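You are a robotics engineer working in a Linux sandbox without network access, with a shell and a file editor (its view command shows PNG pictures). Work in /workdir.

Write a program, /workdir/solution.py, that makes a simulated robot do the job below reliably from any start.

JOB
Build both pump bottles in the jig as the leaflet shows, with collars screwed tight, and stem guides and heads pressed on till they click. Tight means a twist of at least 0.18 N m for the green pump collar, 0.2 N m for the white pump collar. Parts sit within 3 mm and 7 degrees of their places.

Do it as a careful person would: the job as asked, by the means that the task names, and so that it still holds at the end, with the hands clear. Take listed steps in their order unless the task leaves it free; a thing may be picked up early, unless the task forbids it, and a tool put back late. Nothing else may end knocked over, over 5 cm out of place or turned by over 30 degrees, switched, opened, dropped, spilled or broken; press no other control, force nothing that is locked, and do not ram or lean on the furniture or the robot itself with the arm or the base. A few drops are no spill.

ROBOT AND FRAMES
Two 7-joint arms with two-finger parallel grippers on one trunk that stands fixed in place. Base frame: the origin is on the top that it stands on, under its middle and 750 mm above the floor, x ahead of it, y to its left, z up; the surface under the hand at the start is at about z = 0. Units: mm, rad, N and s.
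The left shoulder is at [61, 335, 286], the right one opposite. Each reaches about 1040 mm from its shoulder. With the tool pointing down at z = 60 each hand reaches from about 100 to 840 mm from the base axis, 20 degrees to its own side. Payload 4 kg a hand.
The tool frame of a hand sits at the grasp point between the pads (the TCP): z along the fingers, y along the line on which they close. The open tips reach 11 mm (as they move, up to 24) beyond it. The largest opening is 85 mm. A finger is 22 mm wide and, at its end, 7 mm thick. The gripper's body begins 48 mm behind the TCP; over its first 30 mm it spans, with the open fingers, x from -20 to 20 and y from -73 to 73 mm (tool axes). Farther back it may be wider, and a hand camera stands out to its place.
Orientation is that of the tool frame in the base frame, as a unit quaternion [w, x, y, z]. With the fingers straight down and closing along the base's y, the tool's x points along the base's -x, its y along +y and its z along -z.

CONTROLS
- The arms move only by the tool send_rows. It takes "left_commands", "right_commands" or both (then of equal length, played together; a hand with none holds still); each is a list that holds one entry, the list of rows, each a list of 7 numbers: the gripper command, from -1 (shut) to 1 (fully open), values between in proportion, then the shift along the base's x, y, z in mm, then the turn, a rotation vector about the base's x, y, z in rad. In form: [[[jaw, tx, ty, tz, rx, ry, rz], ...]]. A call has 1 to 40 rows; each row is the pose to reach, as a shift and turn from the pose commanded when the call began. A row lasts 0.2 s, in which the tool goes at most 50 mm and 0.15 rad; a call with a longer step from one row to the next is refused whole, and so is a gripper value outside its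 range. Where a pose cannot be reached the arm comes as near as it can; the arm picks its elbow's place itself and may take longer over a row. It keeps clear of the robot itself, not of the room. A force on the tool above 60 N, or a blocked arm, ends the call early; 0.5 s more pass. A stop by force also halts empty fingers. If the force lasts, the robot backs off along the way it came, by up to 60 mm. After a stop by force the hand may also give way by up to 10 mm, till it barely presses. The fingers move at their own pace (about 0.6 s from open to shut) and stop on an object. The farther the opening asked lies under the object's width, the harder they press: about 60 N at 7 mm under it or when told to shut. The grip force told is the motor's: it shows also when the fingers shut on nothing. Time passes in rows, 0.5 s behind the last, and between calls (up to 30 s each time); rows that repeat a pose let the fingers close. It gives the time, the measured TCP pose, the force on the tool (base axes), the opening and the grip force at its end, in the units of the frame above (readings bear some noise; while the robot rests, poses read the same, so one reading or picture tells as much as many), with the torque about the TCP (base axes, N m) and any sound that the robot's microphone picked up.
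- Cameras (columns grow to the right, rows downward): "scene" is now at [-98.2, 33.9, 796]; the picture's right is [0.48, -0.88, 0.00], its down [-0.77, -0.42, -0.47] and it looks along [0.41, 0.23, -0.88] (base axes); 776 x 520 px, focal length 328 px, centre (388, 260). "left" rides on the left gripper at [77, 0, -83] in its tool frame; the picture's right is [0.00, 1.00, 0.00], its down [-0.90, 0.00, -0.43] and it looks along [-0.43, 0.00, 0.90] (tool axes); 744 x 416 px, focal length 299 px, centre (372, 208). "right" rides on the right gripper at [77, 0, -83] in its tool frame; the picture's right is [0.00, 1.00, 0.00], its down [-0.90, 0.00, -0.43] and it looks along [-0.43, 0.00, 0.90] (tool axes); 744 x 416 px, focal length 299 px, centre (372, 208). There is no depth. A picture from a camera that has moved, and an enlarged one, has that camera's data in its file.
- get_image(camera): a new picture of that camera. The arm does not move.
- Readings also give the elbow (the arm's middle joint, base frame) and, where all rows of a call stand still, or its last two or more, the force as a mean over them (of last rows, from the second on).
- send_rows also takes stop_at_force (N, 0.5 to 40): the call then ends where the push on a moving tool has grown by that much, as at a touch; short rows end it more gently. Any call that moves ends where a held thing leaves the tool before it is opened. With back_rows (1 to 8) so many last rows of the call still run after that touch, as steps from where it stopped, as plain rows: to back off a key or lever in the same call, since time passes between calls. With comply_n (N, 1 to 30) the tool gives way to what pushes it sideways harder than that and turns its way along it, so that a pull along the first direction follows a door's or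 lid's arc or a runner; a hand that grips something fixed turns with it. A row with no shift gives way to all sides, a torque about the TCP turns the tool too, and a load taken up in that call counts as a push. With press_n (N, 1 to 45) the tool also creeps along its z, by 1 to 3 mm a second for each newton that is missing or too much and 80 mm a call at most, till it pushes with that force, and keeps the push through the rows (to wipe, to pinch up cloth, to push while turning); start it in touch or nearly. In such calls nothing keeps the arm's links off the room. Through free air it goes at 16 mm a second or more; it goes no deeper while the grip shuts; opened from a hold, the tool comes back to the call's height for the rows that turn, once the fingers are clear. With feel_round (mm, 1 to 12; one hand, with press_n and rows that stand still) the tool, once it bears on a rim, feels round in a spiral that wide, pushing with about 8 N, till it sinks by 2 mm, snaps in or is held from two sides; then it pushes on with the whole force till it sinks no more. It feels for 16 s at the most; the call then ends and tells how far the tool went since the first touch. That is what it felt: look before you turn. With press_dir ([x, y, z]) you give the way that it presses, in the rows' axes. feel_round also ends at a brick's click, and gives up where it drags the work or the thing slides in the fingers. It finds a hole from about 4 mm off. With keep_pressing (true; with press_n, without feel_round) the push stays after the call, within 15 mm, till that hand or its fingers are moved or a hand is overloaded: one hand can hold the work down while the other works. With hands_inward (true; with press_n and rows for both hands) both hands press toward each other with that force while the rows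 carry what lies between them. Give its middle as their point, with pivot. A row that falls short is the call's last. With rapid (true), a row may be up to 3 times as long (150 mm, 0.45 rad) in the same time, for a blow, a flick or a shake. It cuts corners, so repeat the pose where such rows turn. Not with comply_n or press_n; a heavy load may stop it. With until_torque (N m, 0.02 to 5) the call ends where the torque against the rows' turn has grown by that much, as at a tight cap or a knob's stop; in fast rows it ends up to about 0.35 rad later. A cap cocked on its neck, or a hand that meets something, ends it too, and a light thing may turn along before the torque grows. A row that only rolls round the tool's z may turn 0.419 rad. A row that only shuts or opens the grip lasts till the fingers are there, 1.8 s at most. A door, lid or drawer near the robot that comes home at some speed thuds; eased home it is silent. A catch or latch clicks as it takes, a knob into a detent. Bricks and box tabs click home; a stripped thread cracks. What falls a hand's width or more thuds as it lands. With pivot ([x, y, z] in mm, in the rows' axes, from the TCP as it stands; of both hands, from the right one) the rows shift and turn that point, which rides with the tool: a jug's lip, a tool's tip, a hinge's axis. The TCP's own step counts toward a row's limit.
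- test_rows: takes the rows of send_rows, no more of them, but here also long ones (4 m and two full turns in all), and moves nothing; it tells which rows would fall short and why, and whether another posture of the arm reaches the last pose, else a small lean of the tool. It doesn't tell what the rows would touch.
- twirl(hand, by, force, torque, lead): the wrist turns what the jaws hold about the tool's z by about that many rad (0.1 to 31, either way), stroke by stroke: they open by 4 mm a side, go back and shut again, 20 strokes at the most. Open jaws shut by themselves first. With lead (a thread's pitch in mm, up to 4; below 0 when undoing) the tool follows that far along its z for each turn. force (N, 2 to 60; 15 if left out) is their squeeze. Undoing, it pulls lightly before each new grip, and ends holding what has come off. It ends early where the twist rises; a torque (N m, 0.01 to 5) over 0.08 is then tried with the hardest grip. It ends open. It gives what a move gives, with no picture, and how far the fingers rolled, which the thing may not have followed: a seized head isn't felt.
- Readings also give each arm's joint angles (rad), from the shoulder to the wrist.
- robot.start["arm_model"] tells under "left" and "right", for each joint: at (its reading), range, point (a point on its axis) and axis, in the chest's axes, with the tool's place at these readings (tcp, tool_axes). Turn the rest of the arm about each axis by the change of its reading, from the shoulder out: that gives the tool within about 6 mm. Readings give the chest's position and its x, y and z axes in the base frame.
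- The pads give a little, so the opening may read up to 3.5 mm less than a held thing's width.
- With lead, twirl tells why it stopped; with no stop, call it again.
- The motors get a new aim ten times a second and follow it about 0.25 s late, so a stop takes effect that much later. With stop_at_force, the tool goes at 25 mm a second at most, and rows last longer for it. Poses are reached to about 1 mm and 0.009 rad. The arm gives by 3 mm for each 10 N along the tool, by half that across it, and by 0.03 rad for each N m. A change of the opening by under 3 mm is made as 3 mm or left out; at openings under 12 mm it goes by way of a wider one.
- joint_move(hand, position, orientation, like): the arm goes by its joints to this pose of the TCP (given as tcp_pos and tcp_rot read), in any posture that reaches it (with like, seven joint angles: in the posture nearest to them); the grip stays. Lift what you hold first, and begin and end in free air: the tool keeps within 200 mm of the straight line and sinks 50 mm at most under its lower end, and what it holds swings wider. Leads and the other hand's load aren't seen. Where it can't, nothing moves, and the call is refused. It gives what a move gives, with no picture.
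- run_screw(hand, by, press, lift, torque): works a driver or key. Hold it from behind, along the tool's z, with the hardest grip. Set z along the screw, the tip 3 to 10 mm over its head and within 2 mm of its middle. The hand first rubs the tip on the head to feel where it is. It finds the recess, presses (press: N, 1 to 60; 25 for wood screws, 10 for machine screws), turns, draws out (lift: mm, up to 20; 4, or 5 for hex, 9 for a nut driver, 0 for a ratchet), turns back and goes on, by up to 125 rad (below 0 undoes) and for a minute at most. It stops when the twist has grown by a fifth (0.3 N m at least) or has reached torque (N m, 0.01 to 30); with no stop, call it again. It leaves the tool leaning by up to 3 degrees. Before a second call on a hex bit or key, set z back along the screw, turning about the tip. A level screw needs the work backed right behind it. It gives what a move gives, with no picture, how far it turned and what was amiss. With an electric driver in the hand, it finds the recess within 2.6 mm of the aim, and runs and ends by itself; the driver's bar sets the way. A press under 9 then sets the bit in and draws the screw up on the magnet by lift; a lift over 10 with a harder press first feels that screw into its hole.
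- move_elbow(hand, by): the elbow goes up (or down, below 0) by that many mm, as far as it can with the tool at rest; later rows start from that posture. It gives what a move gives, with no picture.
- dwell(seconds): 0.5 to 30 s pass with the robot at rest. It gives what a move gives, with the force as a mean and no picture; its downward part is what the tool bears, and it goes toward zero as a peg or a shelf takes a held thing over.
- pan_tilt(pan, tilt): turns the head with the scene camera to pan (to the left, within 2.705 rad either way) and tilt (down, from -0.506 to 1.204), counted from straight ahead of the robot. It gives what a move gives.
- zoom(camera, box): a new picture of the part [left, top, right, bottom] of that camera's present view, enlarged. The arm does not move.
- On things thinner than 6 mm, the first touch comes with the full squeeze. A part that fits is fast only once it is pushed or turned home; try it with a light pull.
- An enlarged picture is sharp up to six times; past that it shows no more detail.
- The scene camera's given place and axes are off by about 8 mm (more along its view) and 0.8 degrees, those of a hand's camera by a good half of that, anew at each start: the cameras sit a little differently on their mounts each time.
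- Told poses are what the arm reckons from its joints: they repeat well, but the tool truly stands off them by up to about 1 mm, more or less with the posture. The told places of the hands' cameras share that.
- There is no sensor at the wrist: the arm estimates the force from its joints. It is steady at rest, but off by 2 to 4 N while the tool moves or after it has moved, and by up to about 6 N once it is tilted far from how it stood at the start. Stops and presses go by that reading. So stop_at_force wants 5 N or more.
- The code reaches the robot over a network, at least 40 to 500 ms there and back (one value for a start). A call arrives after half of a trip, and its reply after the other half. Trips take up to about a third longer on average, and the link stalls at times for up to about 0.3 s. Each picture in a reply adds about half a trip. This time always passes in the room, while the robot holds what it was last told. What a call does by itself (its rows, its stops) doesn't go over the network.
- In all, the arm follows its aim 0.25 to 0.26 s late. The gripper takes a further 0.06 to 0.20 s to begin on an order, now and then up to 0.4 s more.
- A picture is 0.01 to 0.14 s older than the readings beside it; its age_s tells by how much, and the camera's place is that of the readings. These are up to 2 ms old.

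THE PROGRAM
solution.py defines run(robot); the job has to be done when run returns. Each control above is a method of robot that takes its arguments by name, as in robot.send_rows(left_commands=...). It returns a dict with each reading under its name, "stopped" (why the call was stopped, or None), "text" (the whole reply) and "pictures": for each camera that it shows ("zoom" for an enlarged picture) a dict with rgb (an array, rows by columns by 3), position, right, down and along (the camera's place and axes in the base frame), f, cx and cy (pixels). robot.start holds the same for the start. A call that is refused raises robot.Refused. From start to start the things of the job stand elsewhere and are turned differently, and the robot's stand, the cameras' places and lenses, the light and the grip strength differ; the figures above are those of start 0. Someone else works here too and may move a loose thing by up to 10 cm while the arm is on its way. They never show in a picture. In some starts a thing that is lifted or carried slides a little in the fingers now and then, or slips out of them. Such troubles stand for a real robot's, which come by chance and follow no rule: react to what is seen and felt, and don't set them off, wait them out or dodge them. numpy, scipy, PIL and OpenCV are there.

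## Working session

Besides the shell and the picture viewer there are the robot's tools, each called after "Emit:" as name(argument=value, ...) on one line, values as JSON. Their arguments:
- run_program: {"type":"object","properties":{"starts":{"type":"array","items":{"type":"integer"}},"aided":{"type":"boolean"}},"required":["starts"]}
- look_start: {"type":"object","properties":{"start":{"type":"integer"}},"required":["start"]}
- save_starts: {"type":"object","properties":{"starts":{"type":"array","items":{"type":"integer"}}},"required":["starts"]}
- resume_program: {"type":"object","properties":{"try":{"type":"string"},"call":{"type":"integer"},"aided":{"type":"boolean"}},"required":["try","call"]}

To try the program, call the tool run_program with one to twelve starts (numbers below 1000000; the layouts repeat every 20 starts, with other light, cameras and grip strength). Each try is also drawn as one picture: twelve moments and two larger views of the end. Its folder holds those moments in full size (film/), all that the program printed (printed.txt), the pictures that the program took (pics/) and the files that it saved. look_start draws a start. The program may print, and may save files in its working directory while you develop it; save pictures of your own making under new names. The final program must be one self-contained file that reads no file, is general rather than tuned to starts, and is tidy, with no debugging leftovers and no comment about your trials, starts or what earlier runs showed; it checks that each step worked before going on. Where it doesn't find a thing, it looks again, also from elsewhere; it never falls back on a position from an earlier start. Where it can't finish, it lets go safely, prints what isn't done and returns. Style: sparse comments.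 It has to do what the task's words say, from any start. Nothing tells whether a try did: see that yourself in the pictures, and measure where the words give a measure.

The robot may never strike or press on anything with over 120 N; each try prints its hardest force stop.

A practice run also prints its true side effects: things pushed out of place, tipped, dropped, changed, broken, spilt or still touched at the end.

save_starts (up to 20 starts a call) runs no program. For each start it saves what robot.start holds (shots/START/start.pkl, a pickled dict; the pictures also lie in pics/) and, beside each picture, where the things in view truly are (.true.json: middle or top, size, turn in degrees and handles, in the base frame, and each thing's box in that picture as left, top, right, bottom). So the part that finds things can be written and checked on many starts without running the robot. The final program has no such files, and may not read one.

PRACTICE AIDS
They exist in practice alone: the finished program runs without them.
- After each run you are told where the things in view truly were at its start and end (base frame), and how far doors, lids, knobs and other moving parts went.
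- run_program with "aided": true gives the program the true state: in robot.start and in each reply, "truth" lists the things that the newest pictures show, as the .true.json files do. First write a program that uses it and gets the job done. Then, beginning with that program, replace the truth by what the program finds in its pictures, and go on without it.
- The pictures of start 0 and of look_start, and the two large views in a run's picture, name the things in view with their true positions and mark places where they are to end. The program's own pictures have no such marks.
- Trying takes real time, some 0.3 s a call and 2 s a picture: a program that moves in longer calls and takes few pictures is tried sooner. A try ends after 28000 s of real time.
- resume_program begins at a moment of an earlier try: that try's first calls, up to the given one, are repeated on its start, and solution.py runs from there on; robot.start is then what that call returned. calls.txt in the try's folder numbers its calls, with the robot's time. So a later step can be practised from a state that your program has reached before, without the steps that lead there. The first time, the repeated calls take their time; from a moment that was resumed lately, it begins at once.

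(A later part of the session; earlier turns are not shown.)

```bash
cd /workdir && wc -l src/*.py && cat mk.sh && ls runs | tail -15
```

```text
   215 src/a_geom.py
   165 src/b_view.py
   158 src/c_parts.py
   371 src/d_fit.py
   266 src/e_arm.py
   266 src/f_plan.py
   335 src/g_room.py
   580 src/h_job.py
    35 src/spy.py
  2391 total
# sh mk.sh -> final solution.py ; sh mk.sh dev [extra.py] -> with logging
cd /workdir
python3 - "$@" <<'PY'
import sys,glob
dev=len(sys.argv)>1
files=sorted(glob.glob('src/?_*.py'))+sys.argv[2:]+(['src/spy.py'] if dev else [])
s='\n\n\n'.join(open(f).read().strip('\n') for f in files)+'\n'
if not dev:
    s=''.join(l for l in s.splitlines(True) if not l.rstrip().endswith('#dbg')).replace('Refused as refusal','Refused')
open('solution.py','w').write(s); compile(s,'solution.py','exec'); print(len(s.splitlines()),'lines')
PY
034_start409
034_start410
034_start411
035_start402
035_start404
035_start409
035_start412
035_start413
035_start414
035_start415
035_start416
035_start417
035_start418
035_start419
035_start420
```

```bash
cd /workdir && sed -n 1,420p src/h_job.py
```

```text
# ---------------------------------------------------------------- moving parts about

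LANDMARKS = {BOTTLE: [SOCKET], CHAMBER: [BOTTLE], BALL: [CHAMBER], SPRING: [CHAMBER], PISTON: [CHAMBER],
             COLLAR: [CHAMBER, PISTON], GUIDE: [PISTON, COLLAR], HEAD: [PISTON, GUIDE]}
OFFSETS = grid(*[np.arange(-28, 29) * .25] * 2, [0]).reshape(-1, 3)
PUSHES = 10, 17, 24, 31, 38, 45, 45
TIGHT = .32
ATTEMPTS, PATIENCE = 7, 2


class Hopeless(Exception):
    """The job cannot be finished."""


class Handler(Bench):
    attempt, upset = 0, False

    def go(self, arm, p, R, u):
        if not arm.travel(p, R, u, self.solids(arm)):
            raise Trouble(f'the {arm.side} arm finds no free way')

    def study(self, arm, parts, margin):
        X = np.concatenate([part.points() for part in parts])
        view = arm.look(np.concatenate([X + margin * way for way in CIRCLE[::12]]))
        return develop(view, parts[0].middle(), self.warmth)

    def carrier(self):
        return next((arm for arm in self.arms if arm.held), None)

    def rise(self, arm):
        """Goes straight up till the fingers and what they hold are above everything."""
        low = arm.holding().lowest() if arm.held else arm.p[2] + lowest(arm.R, finger_points(arm.gap))
        if low < self.ceiling() - 1:
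            arm.line(arm.p + (self.ceiling() - low) * UP, step=30.)

    def options(self, part, slants, goal, near=()):
        """The ways to take a part and bring it to a goal; either end of a lying spring may come first."""
        ways = [part] + [part.flipped()] * bool(part.kind is SPRING and lean(part.R[:, 2]) > 1)
        solids = self.solids(None, [part]), self.solids(None, [part, *near])
        for arm in self.arms:
            for way in ways:
                for plan in plans(arm, way, part.kind.hold, slants, goal, self.ceiling(), *solids):
                    plan.cost += .6 * (not self.other(arm).parked())
                    yield plan

    def ways_in(self, part, pump):
        """Plans that bring a part straight into a pump; one that is pressed or screwed on has to be gripped square."""
        slants = part.kind.hold.slants
        if slants is SQUARE and lean(part.R[:, 2]) > .1:
            return []
        return list(self.options(part, slants, into_pump(part.kind, pump.axis, self.spout_axes), pump.parts.values()))

    def ways_round(self, part, pump):
        """Plans that take a fallen part by its heel, so that the other hand can have its top."""
        solids = self.solids(None, [part])
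        for arm, heel in product(self.arms, part.kind.heels if lean(part.R[:, 2]) > 1.1 else ()):
            for plan in plans(arm, part, heel, heel.slants, held_out(self.other(arm)), self.ceiling(), solids, solids):
                plan.cost += 4 + norm(SHOULDER[self.other(arm).side][:2] - pump.axis) / 300 + 2 * part.kind.heels.index(heel)
                yield plan

    def take(self, options):
        """Picks a part up by the cheapest of the plans; returns the arm."""
        plan = min(options, key=lambda plan: plan.cost)
        arm, part, kind = plan.arm, plan.part, plan.part.kind
        self.make_way(arm)
        arm.failed.append(plan.start[1])
        arm.grip(plan.opening)
        self.go(arm, *plan.start)
        views = [self.study(arm, [part], 20)]
        p, R = part.foot + part.R @ plan.grip[0], part.R @ plan.grip[1]
        hover = p - HOVER * R[:, 2]
        arm.move(vec(*hover[:2], arm.p[2]), R)
        arm.move(hover)
        views.append(self.study(arm, [part], 12))
        listed, screens = self.at_place(part)[0], self.screens(self.at_place(part))
        seen = refined(part, views, screens)
        note('take', part, arm.side, 'cost %.1f slant %.2f' % (plan.cost, lean(-plan.grip[1][:, 2])), plan.opening, seen.foot, difference(seen, part), round(rating(seen, views, screens), 2))  #dbg
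        plain = max(rating(seen, views, screens), (kind is not SPRING) * sharpness(seen, views, screens).mean() - .35)
        if plain < (.2 if self.suspicion(part) else .42):
            arm.failed.pop()
            self.forget(part)
            raise Trouble(f'the {part} is not where it was')
        wrong_way = kind in self.fallen and kind in (COLLAR, GUIDE) and upside_down(seen, views[-1])
        listed.foot, listed.R = (seen.flipped().foot, seen.flipped().R) if wrong_way else (seen.foot, seen.R)
        if wrong_way:
            raise Trouble(f'the {part} stands on its other end')
        p, R = seen.foot + seen.R @ plan.grip[0], seen.R @ plan.grip[1]
        if finger_room(p[None], R[None], [plan.opening], self.solids(None, [listed])) < -1.5:
            raise Trouble(f'the {part} has to be taken another way')
        self.reach(arm, p, R, part)
        arm.clasp(seen, plan.hold)
        self.forget(seen, arm.holds())
        self.fallen.add(kind)
        arm.holding()
        arm.line(arm.p + 25 * UP, step=6.)
        self.rise(arm)
        arm.holding()
        return arm

    def reach(self, arm, p, R, part):
        """Brings the open fingers round a part, the last stretch by feel."""
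        arm.move(p - 32 * R[:, 2], R)
        if arm.touch(p, 3.) and norm(arm.p - p) > 2:
            for either in self.arms:
                either.failed += [R, R @ about(2, np.pi)]
            raise Trouble(f'the fingers met something on their way to the {part}')

    def hand_over(self, giver, pump):
        """Passes a part that is held by its heel to the other hand; returns that arm."""
        taker, kind = self.other(giver), giver.held.kind
        self.make_way(giver)
        options = list(handovers(giver, taker, into_pump(kind, pump.axis, self.spout_axes), self.ceiling(),
                                 self.solids(), self.solids(None, pump.parts.values())))
        if not options:
            raise Trouble(f'the {giver.held} cannot be passed to the other hand')
        cost, offer, start, grip = min(options, key=lambda option: option[0])
        note('hand over', giver.held, giver.side, round(cost, 1), offer[0], offer[1][:, 2], start[1][:, 2], grip[0])  #dbg
        self.go(giver, *offer)
        taker.grip(kind.width + 13)
        self.go(taker, *start)
        part = giver.holding()
        try:
            self.reach(taker, part.foot + part.R @ grip[0], part.R @ grip[1], part)
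            taker.clasp(part, kind.hold)
            note('   forces', giver.read('ft_force'), taker.read('ft_force'), giver.gap)  #dbg
        finally:
            empty, hold = (giver, giver.hold) if taker.holds() else (taker, kind.hold)
            empty.held = None
            empty.grip(hold.width + 13)
            empty.line(empty.p - APART * empty.R[:, 2], step=20.)
        taker.holding()
        return taker

    def bring(self, arm, goals, near=()):
        """Carries the held part to where the camera overlooks the first goal it can reach; returns how it is to be put there."""
        for goal in goals:
            way = placing(arm, arm.held.kind, arm.grasp(), goal, self.ceiling(), self.solids(None, near), arm.joints())
            if way:
                self.make_way(arm)
                self.go(arm, *way.start)
                return way
        raise Trouble(f'the {arm.held} cannot be put down with this grip')

    def examine(self, arm, marks):
        """A picture of the marks and of any held part, whose place in the hand it measures."""
        if not arm.held:
            return self.study(arm, marks, 7)
        view = self.study(arm, marks + [arm.holding()], 7)
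        p, R = view.hand
        part = in_hand(arm.held.carried(p, R), view)
        arm.held = part.carried(-R.T @ p, R.T)
        view.screens += part.screens()
        return view

    def set_down(self, arm):
        """Puts the held part on a free spot of the table."""
        spots = self.free_spots(arm.p)
        way = self.bring(arm, [onto_table(arm.held.kind, *spots, slants) for slants in (None, LYING, LEANING)])
        self.examine(arm, [])
        p, R = arm.pose_for(way.foot, way.axes)
        arm.move(vec(*p[:2], arm.p[2]), R)
        arm.move(p + 30 * UP)
        arm.touch(p - 4 * UP, 2.)
        note('   set down', arm.held, arm.holding().foot, way.foot, way.axes[:, 2])  #dbg
        if arm.holding().foot[2] > way.foot[2] + 8:
            self.fittings.setdefault('unknown', []).append(Rod(arm.holding().middle() * vec(1, 1, 0), arm.holding().foot, 20))
            raise Trouble(f'something lies under the {arm.held}')
        part = arm.release()
        part.foot[2] -= part.lowest()
        self.last_seen[part.kind] = part.middle()
        if lean(way.axes[:, 2]) < .05:
            self.loose.append(part)
        self.rise(arm)

    def shove(self, options):
        """Pushes a part along the table by the cheapest of the plans, and looks where it has gone."""
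        cost, arm, part, start, p, push = min(options, key=lambda option: option[0])
        note('shove', part, cost, arm.side, push, start[1][:, 1:].T.ravel())  #dbg
        self.make_way(arm)
        arm.failed.append(start[1])
        arm.grip(0)
        self.go(arm, *start)
        if arm.touch(p, 5.) and norm(arm.p - p) > 3:
            raise Trouble(f'the fingers met something on their way to the {part}')
        arm.touch(arm.p + push, 5.)
        self.forget(part, True)
        self.last_seen[part.kind] += arm.p - p
        self.fallen.add(part.kind)
        arm.line(arm.p - 8 * unit(push))
        self.rise(arm)
        self.hunt(part.kind)

    def promising(self, options):
        """Whether there is a plan to try; a tight one is not tried again and again."""
        return any(plan.cost < 12 or self.attempt % 3 < 2 for plan in options)

    def rearrange(self, parts):
        """Moves one of the parts to open ground, pushing it if it cannot be gripped; returns whether there was a way."""
        options = [plan for part in parts for plan in self.options(part, ANY, onto_table(part.kind, *self.free_spots(part.foot)))]
        if self.promising(options):
            self.set_down(self.take(options))
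            return True
        options = [option for part in parts for arm in self.arms for option in shoves(arm, part, self.ceiling(), self.solids(None, [part]))]
        if options:
            self.shove(options)
        return bool(options)

    def part_arms(self):
        """Where both arms are out, parks the one that can go first."""
        for arm in self.arms:
            if not (self.left.parked() or self.right.parked()):
                with suppress(Trouble):
                    self.make_way(arm)

    def recover(self):
        """Gets both hands into free air, and notes where a part was lost."""
        for arm in sorted(self.arms, key=lambda arm: -arm.p[2]):
            arm.call('dwell', seconds=.5)
            arm.resync()
            if arm.held and not arm.holds():
                self.last_seen[arm.held.kind], arm.held = arm.p, None
            if not arm.held and arm.read('grasp_force') > 4:
                arm.ease()
                arm.grip(min(arm.gap + 14, 85))
            self.rise(arm)
        self.part_arms()
        self.upset = False

    def persist(self, step, *arguments, attempts=ATTEMPTS):
        """Repeats a step till it works, getting the hands clear in between; returns whether it did."""
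        for arm in self.arms:
            arm.failed = []
        self.jig_checked = False
        for attempt in range(attempts):
            self.attempt = attempt
            try:
                if self.upset:
                    self.recover()
                step(*arguments)
                return True
            except (Trouble, self.robot.Refused, ValueError, cv2.error) as trouble:
                print(trouble)
                note('TROUBLE', '' if isinstance(trouble, Trouble) else traceback.format_exc())  #dbg
                self.upset = True
        return False


# ---------------------------------------------------------------- the job

class Job(Handler):

    def sight(self, arm, pump, kinds):
        """Measures where the pump's axis is, stepping aside if the hand hides it."""
        marks, screens = [pump.parts[kind] for kind in kinds], self.screens(pump.parts.values())
        views = [self.examine(arm, marks)]

        def hidden():
            return sum(len(mark.outline(view, screens)[0]) for mark in marks for view in views) < 45
        if hidden():
            p, sides = arm.p, arm.p + np.outer([70, -70], arm.R[:, 1])
            cost = arm.paths(np.stack([[p, p], sides]), np.stack([arm.R] * 2), arm.gap, self.solids(arm))[1]
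            for side in sides[cheapest(cost + sides[:, :2].sum(1) / 500, 1)]:
                arm.move(side)
                views.append(self.examine(arm, marks))
                arm.move(p)
        shift, score = level_shift(marks, views, screens, 5, .02)
        note('   sight', shift, round(score, 2), pump.axis + shift[:2], [sum(len(mark.outline(view, screens)[0]) for mark in marks) for view in views])  #dbg
        if hidden() or (score < .5 and self.jig_checked):
            return
        if score < .5:
            self.jig_doubted = True
            raise Trouble(f'the {marks[0]} is not where it was')
        pump.shift(shift * (.4 if BOTTLE in kinds else 1))

    def feel_in(self, arm, pump, axes, pecks):
        """Lowers the held part into the pump; where it lands on an edge, it tries the likeliest other places."""
        kind, axis = arm.held.kind, vec(*pump.axis, 0)
        rest = rest_height(kind, *arm.grasp())

        def lower():
            arm.touch(arm.p + (rest - 2.5 * (rest == kind.rest) - arm.holding().foot[2]) * UP, 1.2)
            return arm.holding().foot[2] < rest + 2.5
        arm.move(*arm.pose_for(axis + (self.ceiling() - 10) * UP, axes))
        likely = (1 + (norm(OFFSETS) ** 2 + (OFFSETS @ arm.R[:, 1]) ** 2) / 2) ** -2
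        errors, height = [np.zeros(3)], kind.entry
        for peck in range(pecks):
            aim = OFFSETS[likely.argmax()] - np.mean(errors, 0)
            arm.move(*arm.pose_for(axis + aim + height * UP, axes))
            entered, part = lower(), arm.holding()
            landed, height = (part.middle() - axis) * vec(1, 1, 0), min(part.foot[2] + 3, kind.entry + 3)
            note('   felt', aim[:2], landed[:2], round(part.foot[2], 1), arm.read('ft_force'))  #dbg
            if not entered and kind in (CHAMBER, COLLAR):
                arm.wobble(axis + landed + NECK * UP)
                note('   wobbled', arm.holding().foot - axis, arm.read('ft_force'))  #dbg
                sunk = arm.holding().foot[2]
                entered = sunk < rest + 2.5 or (sunk < part.foot[2] - 3 and lower())
                if not entered and kind is CHAMBER and sunk < (60 if peck >= PATIENCE else 50):
                    entered = self.let_drop(arm)
                if not entered:
                    arm.line(arm.p + (height - arm.holding().foot[2]) * UP, step=10.)
            if entered and (kind not in (GUIDE, HEAD) or self.press_on(arm, pump)):
                return True
            likely = likely * (1 - .9 * np.exp(-.5 * (norm(OFFSETS - landed) / (.5 + .15 * norm(landed))) ** 2))
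            errors.append(landed - aim)
        return False

    def let_drop(self, arm):
        """Lets go of a chamber that has caught in the neck, and takes it again unless it falls home; returns whether it did."""
        part = arm.release()
        if part.foot[2] > CHAMBER.seat + 12:
            arm.clasp(part, CHAMBER.hold)
        if not arm.holds():
            arm.held = None
        note('   let drop', part.foot, not arm.held)  #dbg
        return not arm.held

    def press_on(self, arm, pump):
        """Presses the held part on, with a fresh grip if it has slid; returns False for a head that has missed its stem."""
        for _ in range(2):
            clicked, missed = self.press(arm)
            if clicked or missed:
                return clicked
            part = arm.release()
            part.foot = vec(*pump.axis, part.kind.rest)
            arm.line(vec(*arm.p[:2], part.foot[2] + arm.grip_height))
            arm.clasp(part, arm.hold)
        raise Trouble(f'the {arm.held} does not click')

    def press(self, arm):
        """Pushes harder and harder; returns whether it clicked, and whether it stood on an edge."""
        start = aim = arm.read('tcp_pos')
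        outward, last = unit((aim - SHOULDER[arm.side]) * vec(1, 1, 0)), 4

        def push(force):
            nonlocal last
            back = (aim - arm.read('tcp_pos')) * vec(1, 1, 0) - .06 * (force - last) * outward
            rows, last = np.outer(np.minimum(np.arange(1, 9) / 4, 1), np.r_[back, 0, 0, 0]), force
            text = arm.rows(rows, press_n=force, press_dir=[0, 0, -1], keep_pressing=True)['text']
            note('   press', force, arm.read('tcp_pos') - start, round(arm.holding().foot[2], 1), arm.read('ft_force'))  #dbg
            return 'snap' in text or 'click' in text
        for force in PUSHES:
            clicked = push(force)
            missed = arm.held.kind is HEAD and force > 15 and start[2] - arm.read('tcp_pos')[2] < 1 and not clicked
            if clicked or missed:
                break
        aim = arm.read('tcp_pos')
        for force in [last / 2] * (last > 20) + [3]:
            clicked |= push(force)
        return clicked, missed

    def put_in(self, arm, pump):
        kind = arm.held.kind
        way = self.bring(arm, [into_pump(kind, pump.axis, self.spout_axes)], pump.parts.values())
        for pecks in (7, 20):
            self.sight(arm, pump, LANDMARKS[kind])
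            if self.feel_in(arm, pump, way.axes, pecks):
                break
            self.rise(arm)
            arm.move(*way.start[:2])
        else:
            raise Trouble(f'the {arm.held} does not go in')
        if arm.held:
            arm.release()
        self.last_seen[kind], part = vec(*pump.axis, 0), pump.fitted(kind, self.spout_axes)
        if kind in (BALL, SPRING):
            sure = self.look_down(arm, pump, kind)
        else:
            sure = 1 if kind in (GUIDE, HEAD) else self.seated(pump, part, self.look_over(arm, part, way))
        if sure < .62:
            raise Trouble(f'the {part} has not stayed in its place')
        pump.parts[kind] = part
        self.fallen.discard(kind)
        if kind is HEAD:
            self.aim_spout(arm, pump, way)
        self.rise(arm)

    def look_over(self, arm, part, way):
        """Pictures from two places of a part that was just let go."""
        arm.move(arm.p + (max(self.ceiling(), part.at(part.kind.height)[2] + 18) + 30 - arm.p[2]) * UP)
        views = [self.study(arm, [part], 8)]
        arm.move(way.start[0] + max(arm.p[2] - way.start[0][2], 0) * UP, way.start[1])
        return views + [self.study(arm, [part], 8)]

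    def seated(self, pump, part, views):
        """From 0 to 1, how plainly the views show a part upright in its place."""
        seen, score = relocated(part, views, self.screens(pump.parts.values()))
        rim = seen.at(part.kind.height) + (part.kind.mouth + .5) * CIRCLE
        filled = np.mean([sample(view.maps[part.colour], view.project(rim)) for view in views])
        note('   check', part, difference(seen, part), round(score, 2), 'fill', round(filled, 2))  #dbg
        score *= 1 if part.kind is BOTTLE else ramp(filled, .2, .55)
        height, tilt = (6, .2) if part.kind is COLLAR else (4.5, .1)
        return score * (abs(seen.foot[2] - part.foot[2]) < height and lean(seen.R[:, 2]) < tilt)

    def look_down(self, arm, pump, kind):
        """Looks down the chamber; returns from 0 to 1 how plainly it holds the ball or the spring."""
        self.rise(arm)
        chamber = pump.parts[CHAMBER]
        try:
            self.make_way(arm)
            arm.vantage(vec(*pump.axis, MOUTH), 190, UP, ALL_ROUND, self.solids(arm), [0])
        except Trouble:
            arm = self.other(arm)
            self.make_way(arm)
            arm.vantage(vec(*pump.axis, MOUTH), 190, UP, ALL_ROUND, self.solids(arm), [0])
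        view = self.study(arm, [chamber], 8)
        shine = glint(kind, view, pump.axis + level_shift([chamber], [view], (), 3)[0][:2])
        note('   bore', kind.name, round(shine, 2))  #dbg
        return ramp(shine, .35, .85) if kind is BALL else ramp(shine, .2, .47)

    def turned_up_in(self, pump, kind):
        """Whether a part that went missing over the pump is in its place after all."""
        if kind in (GUIDE, HEAD) or not self.missing(kind) or norm(self.last_seen.get(kind, UP)[:2] - pump.axis) > 60:
            return False
        part, arm = pump.fitted(kind, self.spout_axes), self.arms[int(pump is self.pumps[1])]
        if kind in (BALL, SPRING):
            return self.look_down(arm, pump, kind) > .62
        return self.seated(pump, part, self.views_of(arm, part.middle(), (50, 50))) > .6

    def aim_spout(self, arm, pump, way):
        """Turns a head that has clicked on till its spout points along the jig."""
```

```bash
cd /workdir && sed -n 420,580p src/h_job.py
```

```text
        """Turns a head that has clicked on till its spout points along the jig."""
        head, p, R = pump.parts[HEAD], arm.p, arm.R
        for _ in range(3):
            seen, score = relocated(head, self.look_over(arm, head, way), self.screens(pump.parts.values()))
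            note('   spout', difference(seen, head), round(score, 2))  #dbg
            error = difference(seen, head)[5]
            if abs(error) < .05 or score < .55:
                return
            arm.move(vec(*p[:2], arm.p[2]), about(2, error) @ R)
            arm.touch(p, 3.)
            arm.grip(HEAD.width - 4)
            arm.line(arm.p, R)
            arm.grip(HEAD.width + 10)

    def fetch(self, kind, pump):
        """Picks up a suitable part, setting it down first where it cannot be gripped as it lies; returns the arm."""
        for _ in range(4):
            self.hunt(kind)
            parts = [part for part in self.loose if str(part) == str(pump.model(kind))]
            if not parts:
                raise Hopeless(f'the {pump.model(kind)} cannot be found')
            options = [plan for part in parts for plan in (*self.ways_in(part, pump), *self.ways_round(part, pump))]
            if self.promising(options) or not self.rearrange(parts):
                if options:
                    return self.take(options)
                break
        self.forget(parts[0], self.attempt < 4)
        raise Trouble(f'the {parts[0]} cannot be gripped')

    def install(self, kind, pump):
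        arm = self.carrier()
        if kind in pump.parts:
            return
        self.follow_jig(self.other(arm) if arm else self.left)
        if arm and (self.attempt % 2 == 0 or arm.held.kind is not kind):
            self.set_down(arm)
        elif not arm and self.attempt and self.turned_up_in(pump, kind):
            pump.parts[kind] = pump.fitted(kind, self.spout_axes)
            return
        arm = self.carrier() or self.fetch(kind, pump)
        self.put_in(self.hand_over(arm, pump) if arm.hold in kind.heels else arm, pump)

    def crowded(self, part):
        """Whether a part would be hard to take once the pumps beside it have been built up to its step."""
        step, later = ORDER.index(part.kind), copy.copy(self)
        later.loose = [other for other in self.loose if ORDER.index(other.kind) >= step]
        later.pumps = [Pump(pump.glass, pump.trim, socket) for pump, socket in zip(self.pumps, self.sockets)]
        for pump in later.pumps:
            pump.parts.update({kind: pump.fitted(kind, self.spout_axes) for kind in ORDER[:step + 1]})
        own = [pump for pump in later.pumps if str(pump.model(part.kind)) == str(part)][-1]
        del own.parts[part.kind]
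        return not any(plan.cost < 7 for plan in later.ways_in(part, own))

    def tidy(self):
        """Looks for the parts not found yet, and moves those that lie too near the jig to open ground."""
        if self.carrier():
            self.set_down(self.carrier())
        for kind in ORDER:
            self.hunt(kind, 2)
        for kind in ORDER[3:]:
            for _ in range(3):
                near = [part for part in self.loose if part.kind is kind and norm(self.sockets - part.middle()).min() < 130]
                if not self.rearrange([part for part in near if self.crowded(part)]):
                    break

    def twists(self, arm):
        """The torque against a clockwise turn, as the turning and as the holding hand feel it."""
        return vec(arm.read('wrist_torque')[2], -self.other(arm).read('wrist_torque')[2])

    def screw(self, pump):
        """Screws a collar tight with one hand while the other holds the bottle."""
        self.follow_jig(self.left)
        solids = self.solids(None, pump.parts.values())
        options = [option for arm in self.arms for option in screwings(arm, self.other(arm), pump.axis, self.ceiling(), solids)]
        if not options:
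            raise Hopeless(f'the {pump.glass} bottle cannot be held')
        cost, holder, over, hold, first, length = min(options, key=lambda option: option[0])
        note('screw plan', round(cost, 1), holder.side, -over[1][:, 2], over[2], -first[1][:, 2], first[2], round(length, 2))  #dbg
        arm, collar = self.other(holder), pump.parts[COLLAR]
        self.make_way(holder)
        holder.failed.append(over[1])
        arm.failed.append(first[1])
        holder.grip(85)
        self.go(holder, *over)
        if holder.touch(hold, 5.):
            raise Trouble(f'the hand met something on its way to the {pump.glass} bottle')
        holder.grip(BELLY.width - 8.5)
        note('   hold', holder.gap, holder.read('grasp_force'), holder.read('ft_force'))  #dbg
        arm.grip(COLLAR_GAP)
        self.go(arm, *first)
        self.sight(arm, pump, [PISTON, COLLAR])
        arm.move(vec(*wrench_place(pump.axis, 0, first[1])[:2], arm.p[2]))
        self.wind(arm, pump, first[1], length)
        arm.move(*first[:2])
        holder.grip(85)
        self.make_way(holder)
        holder.move(over[0])
        pump.tight = True

    def wind(self, arm, pump, start, length):
        """Turns the collar stroke by stroke till the hand feels it tight."""
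        rolls = np.linspace(0, length, int(length / .13) + 2)
        R, collar, squeeze = about(2, -rolls) @ start, pump.parts[COLLAR], 4.
        for _ in range(int(20 / length) + 4):
            path = wrench_place(pump.axis, collar.foot[2], R) - np.outer(rolls, PITCH / (2 * np.pi) * UP)
            arm.line(path[0], R[0], 8.)
            if pump.twist > TIGHT:
                return
            arm.grip(COLLAR.width - squeeze)
            if abs(arm.gap - COLLAR.width) > 3.5:
                raise Trouble(f'the {collar} is not between the fingers')
            before = arm.measured()[1]
            reply = arm.rows(np.c_[path - path[0], -np.outer(rolls, UP)][1:], press_n=7, press_dir=[0, 0, -1], until_torque=.3)
            rolled = -rotvec(arm.measured()[1] @ before.T)[2]
            pump.turned += rolled
            collar.foot[2] = max(COLLAR.rest - pump.turned * PITCH / (2 * np.pi), COLLAR.seat)
            note('   stroke', round(rolled, 2), round(pump.turned, 2), arm.read('tcp_pos') - path[0], arm.gap, arm.read('grasp_force'), arm.read('ft_force'), bool(reply['stopped']))  #dbg
            trying = pump.turned > (7 if reply['stopped'] else 12)
            if trying:
                arm.rows(np.outer(np.arange(1, 6) / 5, [0, 0, 0, 0, 0, -.15]))
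                twists = self.twists(arm)
            arm.ease()
            arm.grip(COLLAR_GAP)
            if trying:
                pump.twist = min(twists - self.twists(arm))
                note('   twist', twists - self.twists(arm), round(pump.twist, 2))  #dbg
                squeeze = min(squeeze + (pump.turned > 9.5), 10)
        raise Trouble(f'the {collar} does not come tight')

    def build(self):
        if not self.persist(self.explore, attempts=3):
            raise Hopeless('the work cannot be made out')
        self.persist(self.tidy, attempts=3)
        for kind in ORDER:
            for pump in self.pumps:
                if not self.persist(self.install, kind, pump):
                    raise Hopeless(f'the {pump.model(kind)} will not go into the {pump.glass} pump')
                if kind is COLLAR and not self.persist(self.screw, pump, attempts=4):
                    raise Hopeless(f'the {pump.trim} collar cannot be screwed tight')

    def withdraw(self):
        """Puts down what is still held and takes both hands away."""
        if self.carrier():
            self.set_down(self.carrier())
        self.part_arms()
        for arm in self.arms:
            arm.park(self.solids(arm))


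def run(robot):
    job = Job(robot)
    try:
        job.build()
        print('Both pumps are built.')
    except Hopeless as reason:
        print(f'Stopped: {reason}.')
        for pump in job.pumps:
            undone = [kind.name for kind in ORDER if kind not in pump.parts] + ['tightening the collar'] * (not pump.tight)
            print(f"Not done on the {pump.glass} bottle: {', '.join(undone) or 'nothing'}.")
        job.upset = True
    job.persist(job.withdraw, attempts=3)
```

```bash
cd /workdir && cat src/f_plan.py
```

```text
# ---------------------------------------------------------------- choosing how to take a part and how to put it in

HOVER, SHOVE, APART, MEETING = 55., 95., 100., vec(350, 0, 370)
LYING, LEANING = (-np.pi / 2, np.pi / 2), (-2.4, -2, -1.2, -.8, -.4, .4, .8, 1.2, 2, 2.4, np.pi)


@dataclass
class Placing:
    cost: float
    start: tuple        # the pose and posture from which the hand first looks at the place
    foot: np.ndarray    # where the part is put, and its axes there
    axes: np.ndarray


@dataclass
class Plan:
    cost: float
    arm: Arm
    part: Part
    hold: Hold
    grip: tuple         # the tool's place and axes in the part's frame
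    opening: float
    start: tuple        # the pose and posture from which the hand first looks at the part


def ball_grips(slants):
    """A ball can also be taken by a corner of the pads."""
    spin, slant, aside = grid(np.arange(24) * np.pi / 12, slants, [0, -7, 7]).reshape(-1, 3).T
    R = about(2, spin) @ TOOL_DOWN @ about(1, slant)
    p = (BALL.hold.levels[0] + 5) * UP - (tip_reach(BALL.width) - 5) * R[:, :, 2] + aside[:, None] * R[:, :, 0]
    return p, R, 1 + 3 * abs(slant) + abs(aside) / 5


def grips(part, hold, slants):
    """Tool places and axes in a part's frame, and the cost of each."""
    slants, by_heel = sorted({sign * slant for slant in slants for sign in (-1, 1)}), hold is not part.kind.hold
    if part.kind is BALL:
        return ball_grips(slants)
    axes = (part.flipped() if by_heel else part).R
    across = np.cross(UP, axes[:, 2]) if lean(axes[:, 2]) > .05 else vec(0, 1, 0)
    spins = [0, np.pi] if hold is HEAD.hold else np.arctan2(*(across @ axes)[1::-1]) + np.arange(24) * np.pi / 12
    spin, slant, rank, depth = grid(spins, slants, range(len(hold.levels)), [1.5, 3, 5]).reshape(-1, 4).T
    cos, sin = np.cos(slant) + 1e-9, abs(np.sin(slant)) + 1e-9
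    height = np.take(hold.levels, rank.astype(int)) + depth * cos + PAD_HALF * sin - 5 * (cos + sin - 1)
    above = np.minimum(hold.top - height, PAD_HALF / sin)
    touch = above + np.minimum(depth / cos, PAD_HALF / sin)
    R = about(2, spin) @ TOOL_DOWN @ about(1, slant)
    p = height[:, None] * UP - (tip_reach(hold.width) - depth)[:, None] * R[:, :, 2]
    tilt = lean(-(axes @ R)[:, :, 2])
    cost = 1.5 * abs(slant) + .7 * tilt + .3 * rank + np.maximum(12 - touch, 0) / 10 + np.maximum(4 - depth - above * cos, 0) ** 2 / 2
    useful = (touch > 5) & (tilt < 1.15) & ((slant != 0) | (depth == 3))
    if by_heel:
        p, R, cost = part.kind.height * UP + p @ about(0, np.pi), about(0, np.pi) @ R, cost + tilt - 1.5 * abs(slant)
        useful &= R[:, 2, 0] < .3       # the camera must leave the part's top to the other hand
    return p[useful], R[useful], cost[useful]


def finger_room(p, R, gaps, solids):
    """The least room round the fingers, at these openings and on their way in."""
    tips = np.concatenate([finger_points(gap) for gap in gaps] + [finger_points(gaps[0]) - 25 * UP])
    return clearance(p[:, None] + tips @ R.swapaxes(1, 2), 0, solids, 8.)


def tried_before(arm, R):
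    """The cost of tool axes like those with which the arm has just failed."""
    return sum(2 * ((R * tried).sum((1, 2)) > 2.7) for tried in arm.failed)


def outlook(p, R, lowest, ceiling, back):
    """A pose over p where what hangs lowest under the tool clears the ceiling, drawn back so that the camera looks down."""
    p = p - back * unit(R[..., 0] * vec(1, 1, 0))
    return p + np.maximum(ceiling - lowest - p[..., 2], 0)[..., None] * UP


def lowest(R, points):
    return (R[..., 2, :] @ points.T).min(-1)


def rest_height(kind, p, R):
    """How far down a part can be brought by a tool at p with axes R in its frame."""
    if kind not in (BALL, SPRING, PISTON):
        return kind.rest
    return max(kind.rest, MOUTH + 1.5 - p[2] - lowest(R, finger_points(kind.width)))


def into_pump(kind, axis, spout_axes):
    """A goal: for any grip, the feet and axes with which a part may end in a pump, and their costs."""
    slants = (0, -.2, .2) if kind is BALL else (0,)
    turns = np.concatenate([about(2, np.arange(24) * np.pi / 12) @ about(1, slant) for slant in slants])
    turns = spout_axes[None] if kind is HEAD else turns
    return lambda grip: (np.tile(vec(*axis, rest_height(kind, *grip)), (len(turns), 1)), turns, 3 * lean(turns[:, :, 2]))


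def onto_table(kind, spots, costs, slants=None):
    """A goal: on one of these spots, at one of the slants; without any, upright if the part can stand, or else lying."""
    slants = slants or (LYING if kind is CHAMBER else (0,))
    spot, slant, roll = grid(range(len(spots)), slants, np.arange(12) * np.pi / 6).reshape(-1, 3).T
    spot = spot.astype(int)

    def goal(grip):
        turns = about(2, roll) @ about(1, slant) @ about(2, np.arctan2(grip[1][0, 1], grip[1][1, 1]))
        feet = spots[spot] - turns[:, :, 2] * vec(1, 1, 0) * kind.height / 2 - lowest(turns, np.concatenate(kind.pieces))[:, None] * UP
        tips = (feet + turns @ grip[0])[:, 2] + lowest(turns @ grip[1], finger_points(kind.width))
        drop = np.maximum(.5 - tips, 0)
        return feet + drop[:, None] * UP, turns, costs[spot] + 2 * drop + 99 * (drop > 8)
    return goal


def held_out(taker):
    """A goal: in mid-air, with the top toward the other arm."""
    azimuth, rise = grid(np.sign(SHOULDER[taker.side][1]) * vec(1, 1.57, 2.15), [-.6, 0, .6, 1.2]).reshape(-1, 2).T
    axes = heading(azimuth) * np.cos(rise)[:, None] + np.outer(np.sin(rise), UP)
    turns = (swing(UP, axes)[:, None] @ about(2, np.arange(12) * np.pi / 6)).reshape(-1, 3, 3)
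    return lambda grip: (MEETING - turns @ grip[0] - 40 * turns[:, :, 2], turns, np.zeros(len(turns)))


def placing(arm, kind, grip, goal, ceiling, solids, posture):
    """The best way to bring a part so gripped to a goal, coming from this posture; None if there is none."""
    feet, turns, cost = goal(grip)
    p, R = feet + turns @ grip[0], turns @ grip[1]
    below = lowest(R, (np.concatenate(kind.pieces) - grip[0]) @ grip[1])
    first = outlook(p, R, below, ceiling, 45)
    u, reach = arm.paths(np.stack([first, outlook(p, R, below, ceiling - 12, 0), p]), R, kind.width + 10, solids)
    cost = cost + reach + .15 * abs(u - posture).max(1)
    for j in cheapest(cost, 1)[0]:
        return Placing(cost[j], (first[j], R[j], u[j]), feet[j], turns[j])


def plans(arm, part, hold, slants, goal, ceiling, solids, at_goal):
    """Some of the arm's best ways to take a part so that it can be brought to a goal."""
    grip_p, grip_R, cost = grips(part, hold, slants)
    p, R = part.foot + grip_p @ part.R.T, part.R @ grip_R
    openings = hold.width + vec(13, 7, 4.2)
    room = np.array([finger_room(p, R, [gap, hold.width], solids) for gap in openings])
    squeeze = vec(0, .4, 1.5)[:, None] + np.maximum(5 - room, 0) / 3 + np.maximum(1.8 - room, 0) + 2 * np.maximum(.5 - room, 0)
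    cost, narrow = cost + squeeze.min(0) + tried_before(arm, R), squeeze.argmin(0)
    free = np.flatnonzero(room.max(0) > -.6)
    if not len(free):
        return
    hover = p - HOVER * R[:, :, 2]
    first, over = (outlook(hover, R, lowest(R, finger_points(openings[0])), ceiling, back) for back in (80, 0))
    lifted = p + (ceiling - part.lowest()) * UP
    u, reach = arm.paths(np.stack([first, over, hover, p, lifted])[:, free], R[free], openings[0], solids)
    cost = cost[free] + reach + .15 * abs(u - arm.joints()).max(1)
    found = 0
    for k in cheapest(cost, 300)[0]:
        i = free[k]
        way = np.r_[np.linspace(over[i], hover[i], 12), np.linspace(lifted[i], p[i] + 15 * UP, 12)]
        if finger_room(way, R[i][None], [openings[narrow[i]]], solids).min() < 0:
            continue
        onward = placing(arm, part.kind, (grip_p[i], grip_R[i]), goal, ceiling, at_goal, u[k])
        if onward:
            yield Plan(cost[k] + onward.cost, arm, part, hold, (grip_p[i], grip_R[i]), openings[narrow[i]], (first[i], R[i], u[k]))
            found += 1
            if found == 10:
                return


def handovers(giver, taker, goal, ceiling, solids, at_goal):
    """Ways to pass a part on toward a goal: the cost, where the giver offers it, where the taker starts, and its grip."""
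    kind, grasp = giver.held.kind, giver.grasp()
    feet, turns, _ = held_out(taker)(grasp)

    def side_of(arm, grip, gap):
        p, R = feet + turns @ grip[0], turns @ grip[1]
        (u,), (cost,) = arm.all_paths(np.stack([p - APART * R[:, :, 2], p]), R, gap, solids, [0.])
        return p, R, u, cost, arm.spheres(*forward(arm.side, u[-1]), gap)
    offer_p, offer_R, offer_u, offer_cost, (centres, sizes) = side_of(giver, grasp, giver.gap)
    for slant in kind.hold.slants[:4]:
        grip_p, grip_R, grip_cost = grips(Part(kind, giver.held.colour), kind.hold, [slant])
        room = finger_room(grip_p, grip_R, [kind.width + 13, kind.width], finger_boxes(*grasp, giver.gap))
        grip_cost = grip_cost + np.maximum(6 - room, 0) / 2 + 99 * (room < .5)
        for i in cheapest(grip_cost, 6)[0]:
            grip = grip_p[i], grip_R[i]
            p, R, u, cost, (X, radii) = side_of(taker, grip, kind.width + 13)
            cost = cost + offer_cost + tightness((norm(X[:, :, None] - centres[:, None]) - radii[:, None] - sizes).min((1, 2)) - 10)
            for j in cheapest(cost, 1)[0]:
                onward = placing(taker, kind, grip, goal, ceiling, at_goal, u[-1, j])
                yield (grip_cost[i] + cost[j] + (onward.cost if onward else 20), (offer_p[j], offer_R[j], offer_u[-1, j]),
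                       (p[j] - APART * R[j, :, 2], R[j], u[0, j]), grip)


def level_rolls(slants, count):
    """Tool axes with the fingers level, by slant and then clockwise all round."""
    slant, roll = grid(slants, np.arange(count) * -2 * np.pi / count).reshape(-1, 2).T
    return about(2, roll) @ about(1, slant) @ TOOL_DOWN


def shoves(arm, part, ceiling, solids):
    """The arm's ways to push a part into the open with the shut fingers, best with the back of one."""
    R = (level_rolls([0, .4, .7, 1], 24)[:, None] @ about(2, np.arange(4) * np.pi / 2)).reshape(-1, 3, 3)
    X, tips = part.points()[::4], finger_points(0) @ R.swapaxes(1, 2)
    heights = tips[..., 2] - tips[..., 2].min(1, keepdims=True) + part.lowest() + 2
    weights, snags = np.exp(-heights[..., None] / 3), [solid for solid in solids if isinstance(solid, Rod)]
    ends = (tips * weights).sum(1) / weights.sum(1)
    for way, length in product(CIRCLE[::2], (SHOVE, SHOVE / 2)):
        steps, across = np.linspace(0, length, 9)[:, None, None] * way, np.cross(UP, way)
        snagged = clearance(X + steps[1:], 0, snags).min() < 5
        if clearance(X + steps + UP, 0, solids).min() < -1.5 or (snagged and length == SHOVE):
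            continue
        front = np.where(heights < min(X[:, 2].max(), part.lowest() + 30) + 2, tips @ way, -99).max(1)
        p = np.outer((X @ way).min() - 5 - front, way) + np.outer((part.middle() - ends) @ across, across)
        p[:, 2] = heights[:, 0] - tips[:, 0, 2]
        aside = np.repeat([0, -1, 1], len(R))
        p, turns = np.tile(p, (3, 1)) + np.outer(aside * min(part.kind.width / 2, 7), across), np.tile(R, (3, 1, 1))
        cost = 2 * lean(-turns[:, :, 2]) + 3 * (1 - abs(turns[:, :, 1] @ way)) + abs(aside) + tried_before(arm, turns)
        cost += (40 - clearance(X + steps[-1], 0, solids[1:], 40.)) / 10 + 4 * snagged + (length < SHOVE)
        free = cheapest(cost, len(cost))[0]
        for step in steps[::2]:
            free = free[finger_room(p[free] + step, turns[free], [0], solids) > 1][:300]
        if len(free):
            p, turns = p[free], turns[free]
            first = outlook(p, turns, lowest(turns, finger_points(0)), ceiling, 0)
            u, reach = arm.paths(np.stack([first, p, p + steps[-1]]), turns, 0, solids)
            for j in cheapest(cost[free] + reach, 1)[0]:
                yield cost[free[j]] + reach[j], arm, part, (first[j], turns[j], u[j]), p[j], length * way


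# ---------------------------------------------------------------- choosing how to screw a collar on

COLLAR_GAP, PITCH, ROLLS = 40., 4., 32


def wrench_place(axis, foot, R):
    """Where the tool is when it has these axes and grips a collar with its foot at that height."""
    return vec(*axis, foot + 9) - (tip_reach(COLLAR.width) - 6) * R[..., 2]


def descents(arm, p, R, gap, ceiling, solids):
    """Ways straight down to these poses: where they start, and for each swivel their postures and costs."""
    first = outlook(p, R, lowest(R, finger_points(gap)), ceiling - 6, 0)
    u, cost = arm.all_paths(np.stack([first, p]), R, gap, solids, np.linspace(-.9, .9, 7))
    room = finger_room(p, R, [gap], solids)
    return first, u, cost + 99 * (room < 2) + (8 - room) / 6 + tried_before(arm, R)


def wary(radii):
    """The robot wants more room between its two elbows than their size asks for."""
    return radii + 6 * (radii > 55)


def screwings(holder, turner, axis, ceiling, solids):
    """Pairs of a hold on a bottle's body and a stroke on its collar, with their costs."""
    hold_R = level_rolls(np.outer([-1, 1], [.75, .83, .92, 1.05]).ravel(), 72)
    turn_R = level_rolls([0, -.2, .2, -.4, .4, -.6, .6], ROLLS)
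    hold_p = vec(*axis, 58) - 9 * hold_R[:, :, 2]
    hold_first, hold_u, hold_cost = descents(holder, hold_p, hold_R, 85, ceiling, solids)
    turn_first, turn_u, turn_cost = descents(turner, wrench_place(axis, COLLAR.seat, turn_R), turn_R, COLLAR_GAP, ceiling, solids)
    turn_cost = turn_cost + 2 * lean(-turn_R[:, :, 2])
    free = turn_cost < 99
    p, R, elbow, wrist = forward(turner.side, turn_u.swapaxes(1, 2)[free])
    X, radii = turner.spheres(p, R, elbow, wrist, COLLAR_GAP)
    tips = p[..., None, :] + finger_points(COLLAR_GAP)[::3] @ R.swapaxes(-1, -2)
    X, radii = np.concatenate([X, tips], -2), np.r_[wary(radii), np.zeros(tips.shape[-2])]
    steps = np.arange(2, 8)
    for k, i in zip(*cheapest(hold_cost + 99 * (not free.any()), 150)):
        centres, sizes = holder.spheres(*forward(holder.side, hold_u[k, -1, i]), 60)
        room = ((cdist(X.reshape(-1, 3), centres) - wary(sizes)).min(1).reshape(X.shape[:-1]) - radii).min((1, 2))
        cost = turn_cost.copy()
        cost[free] += 1.3 * tightness(room)
        cost = cost.reshape(len(cost), -1, ROLLS)
        worst = np.maximum.accumulate([np.roll(cost, -n, -1) for n in range(steps[-1] + 1)])[steps]
        worst = worst.reshape(len(steps), *free.shape) + 8 / steps[:, None, None]
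        for n, m, j in zip(*cheapest(worst, 1)):
            yield (hold_cost[k, i] + worst[n, m, j], holder, (hold_first[i], hold_R[i], hold_u[k, 0, i]), hold_p[i],
                   (turn_first[j], turn_R[j], turn_u[m, 0, j]), steps[n] * 2 * np.pi / ROLLS)
```

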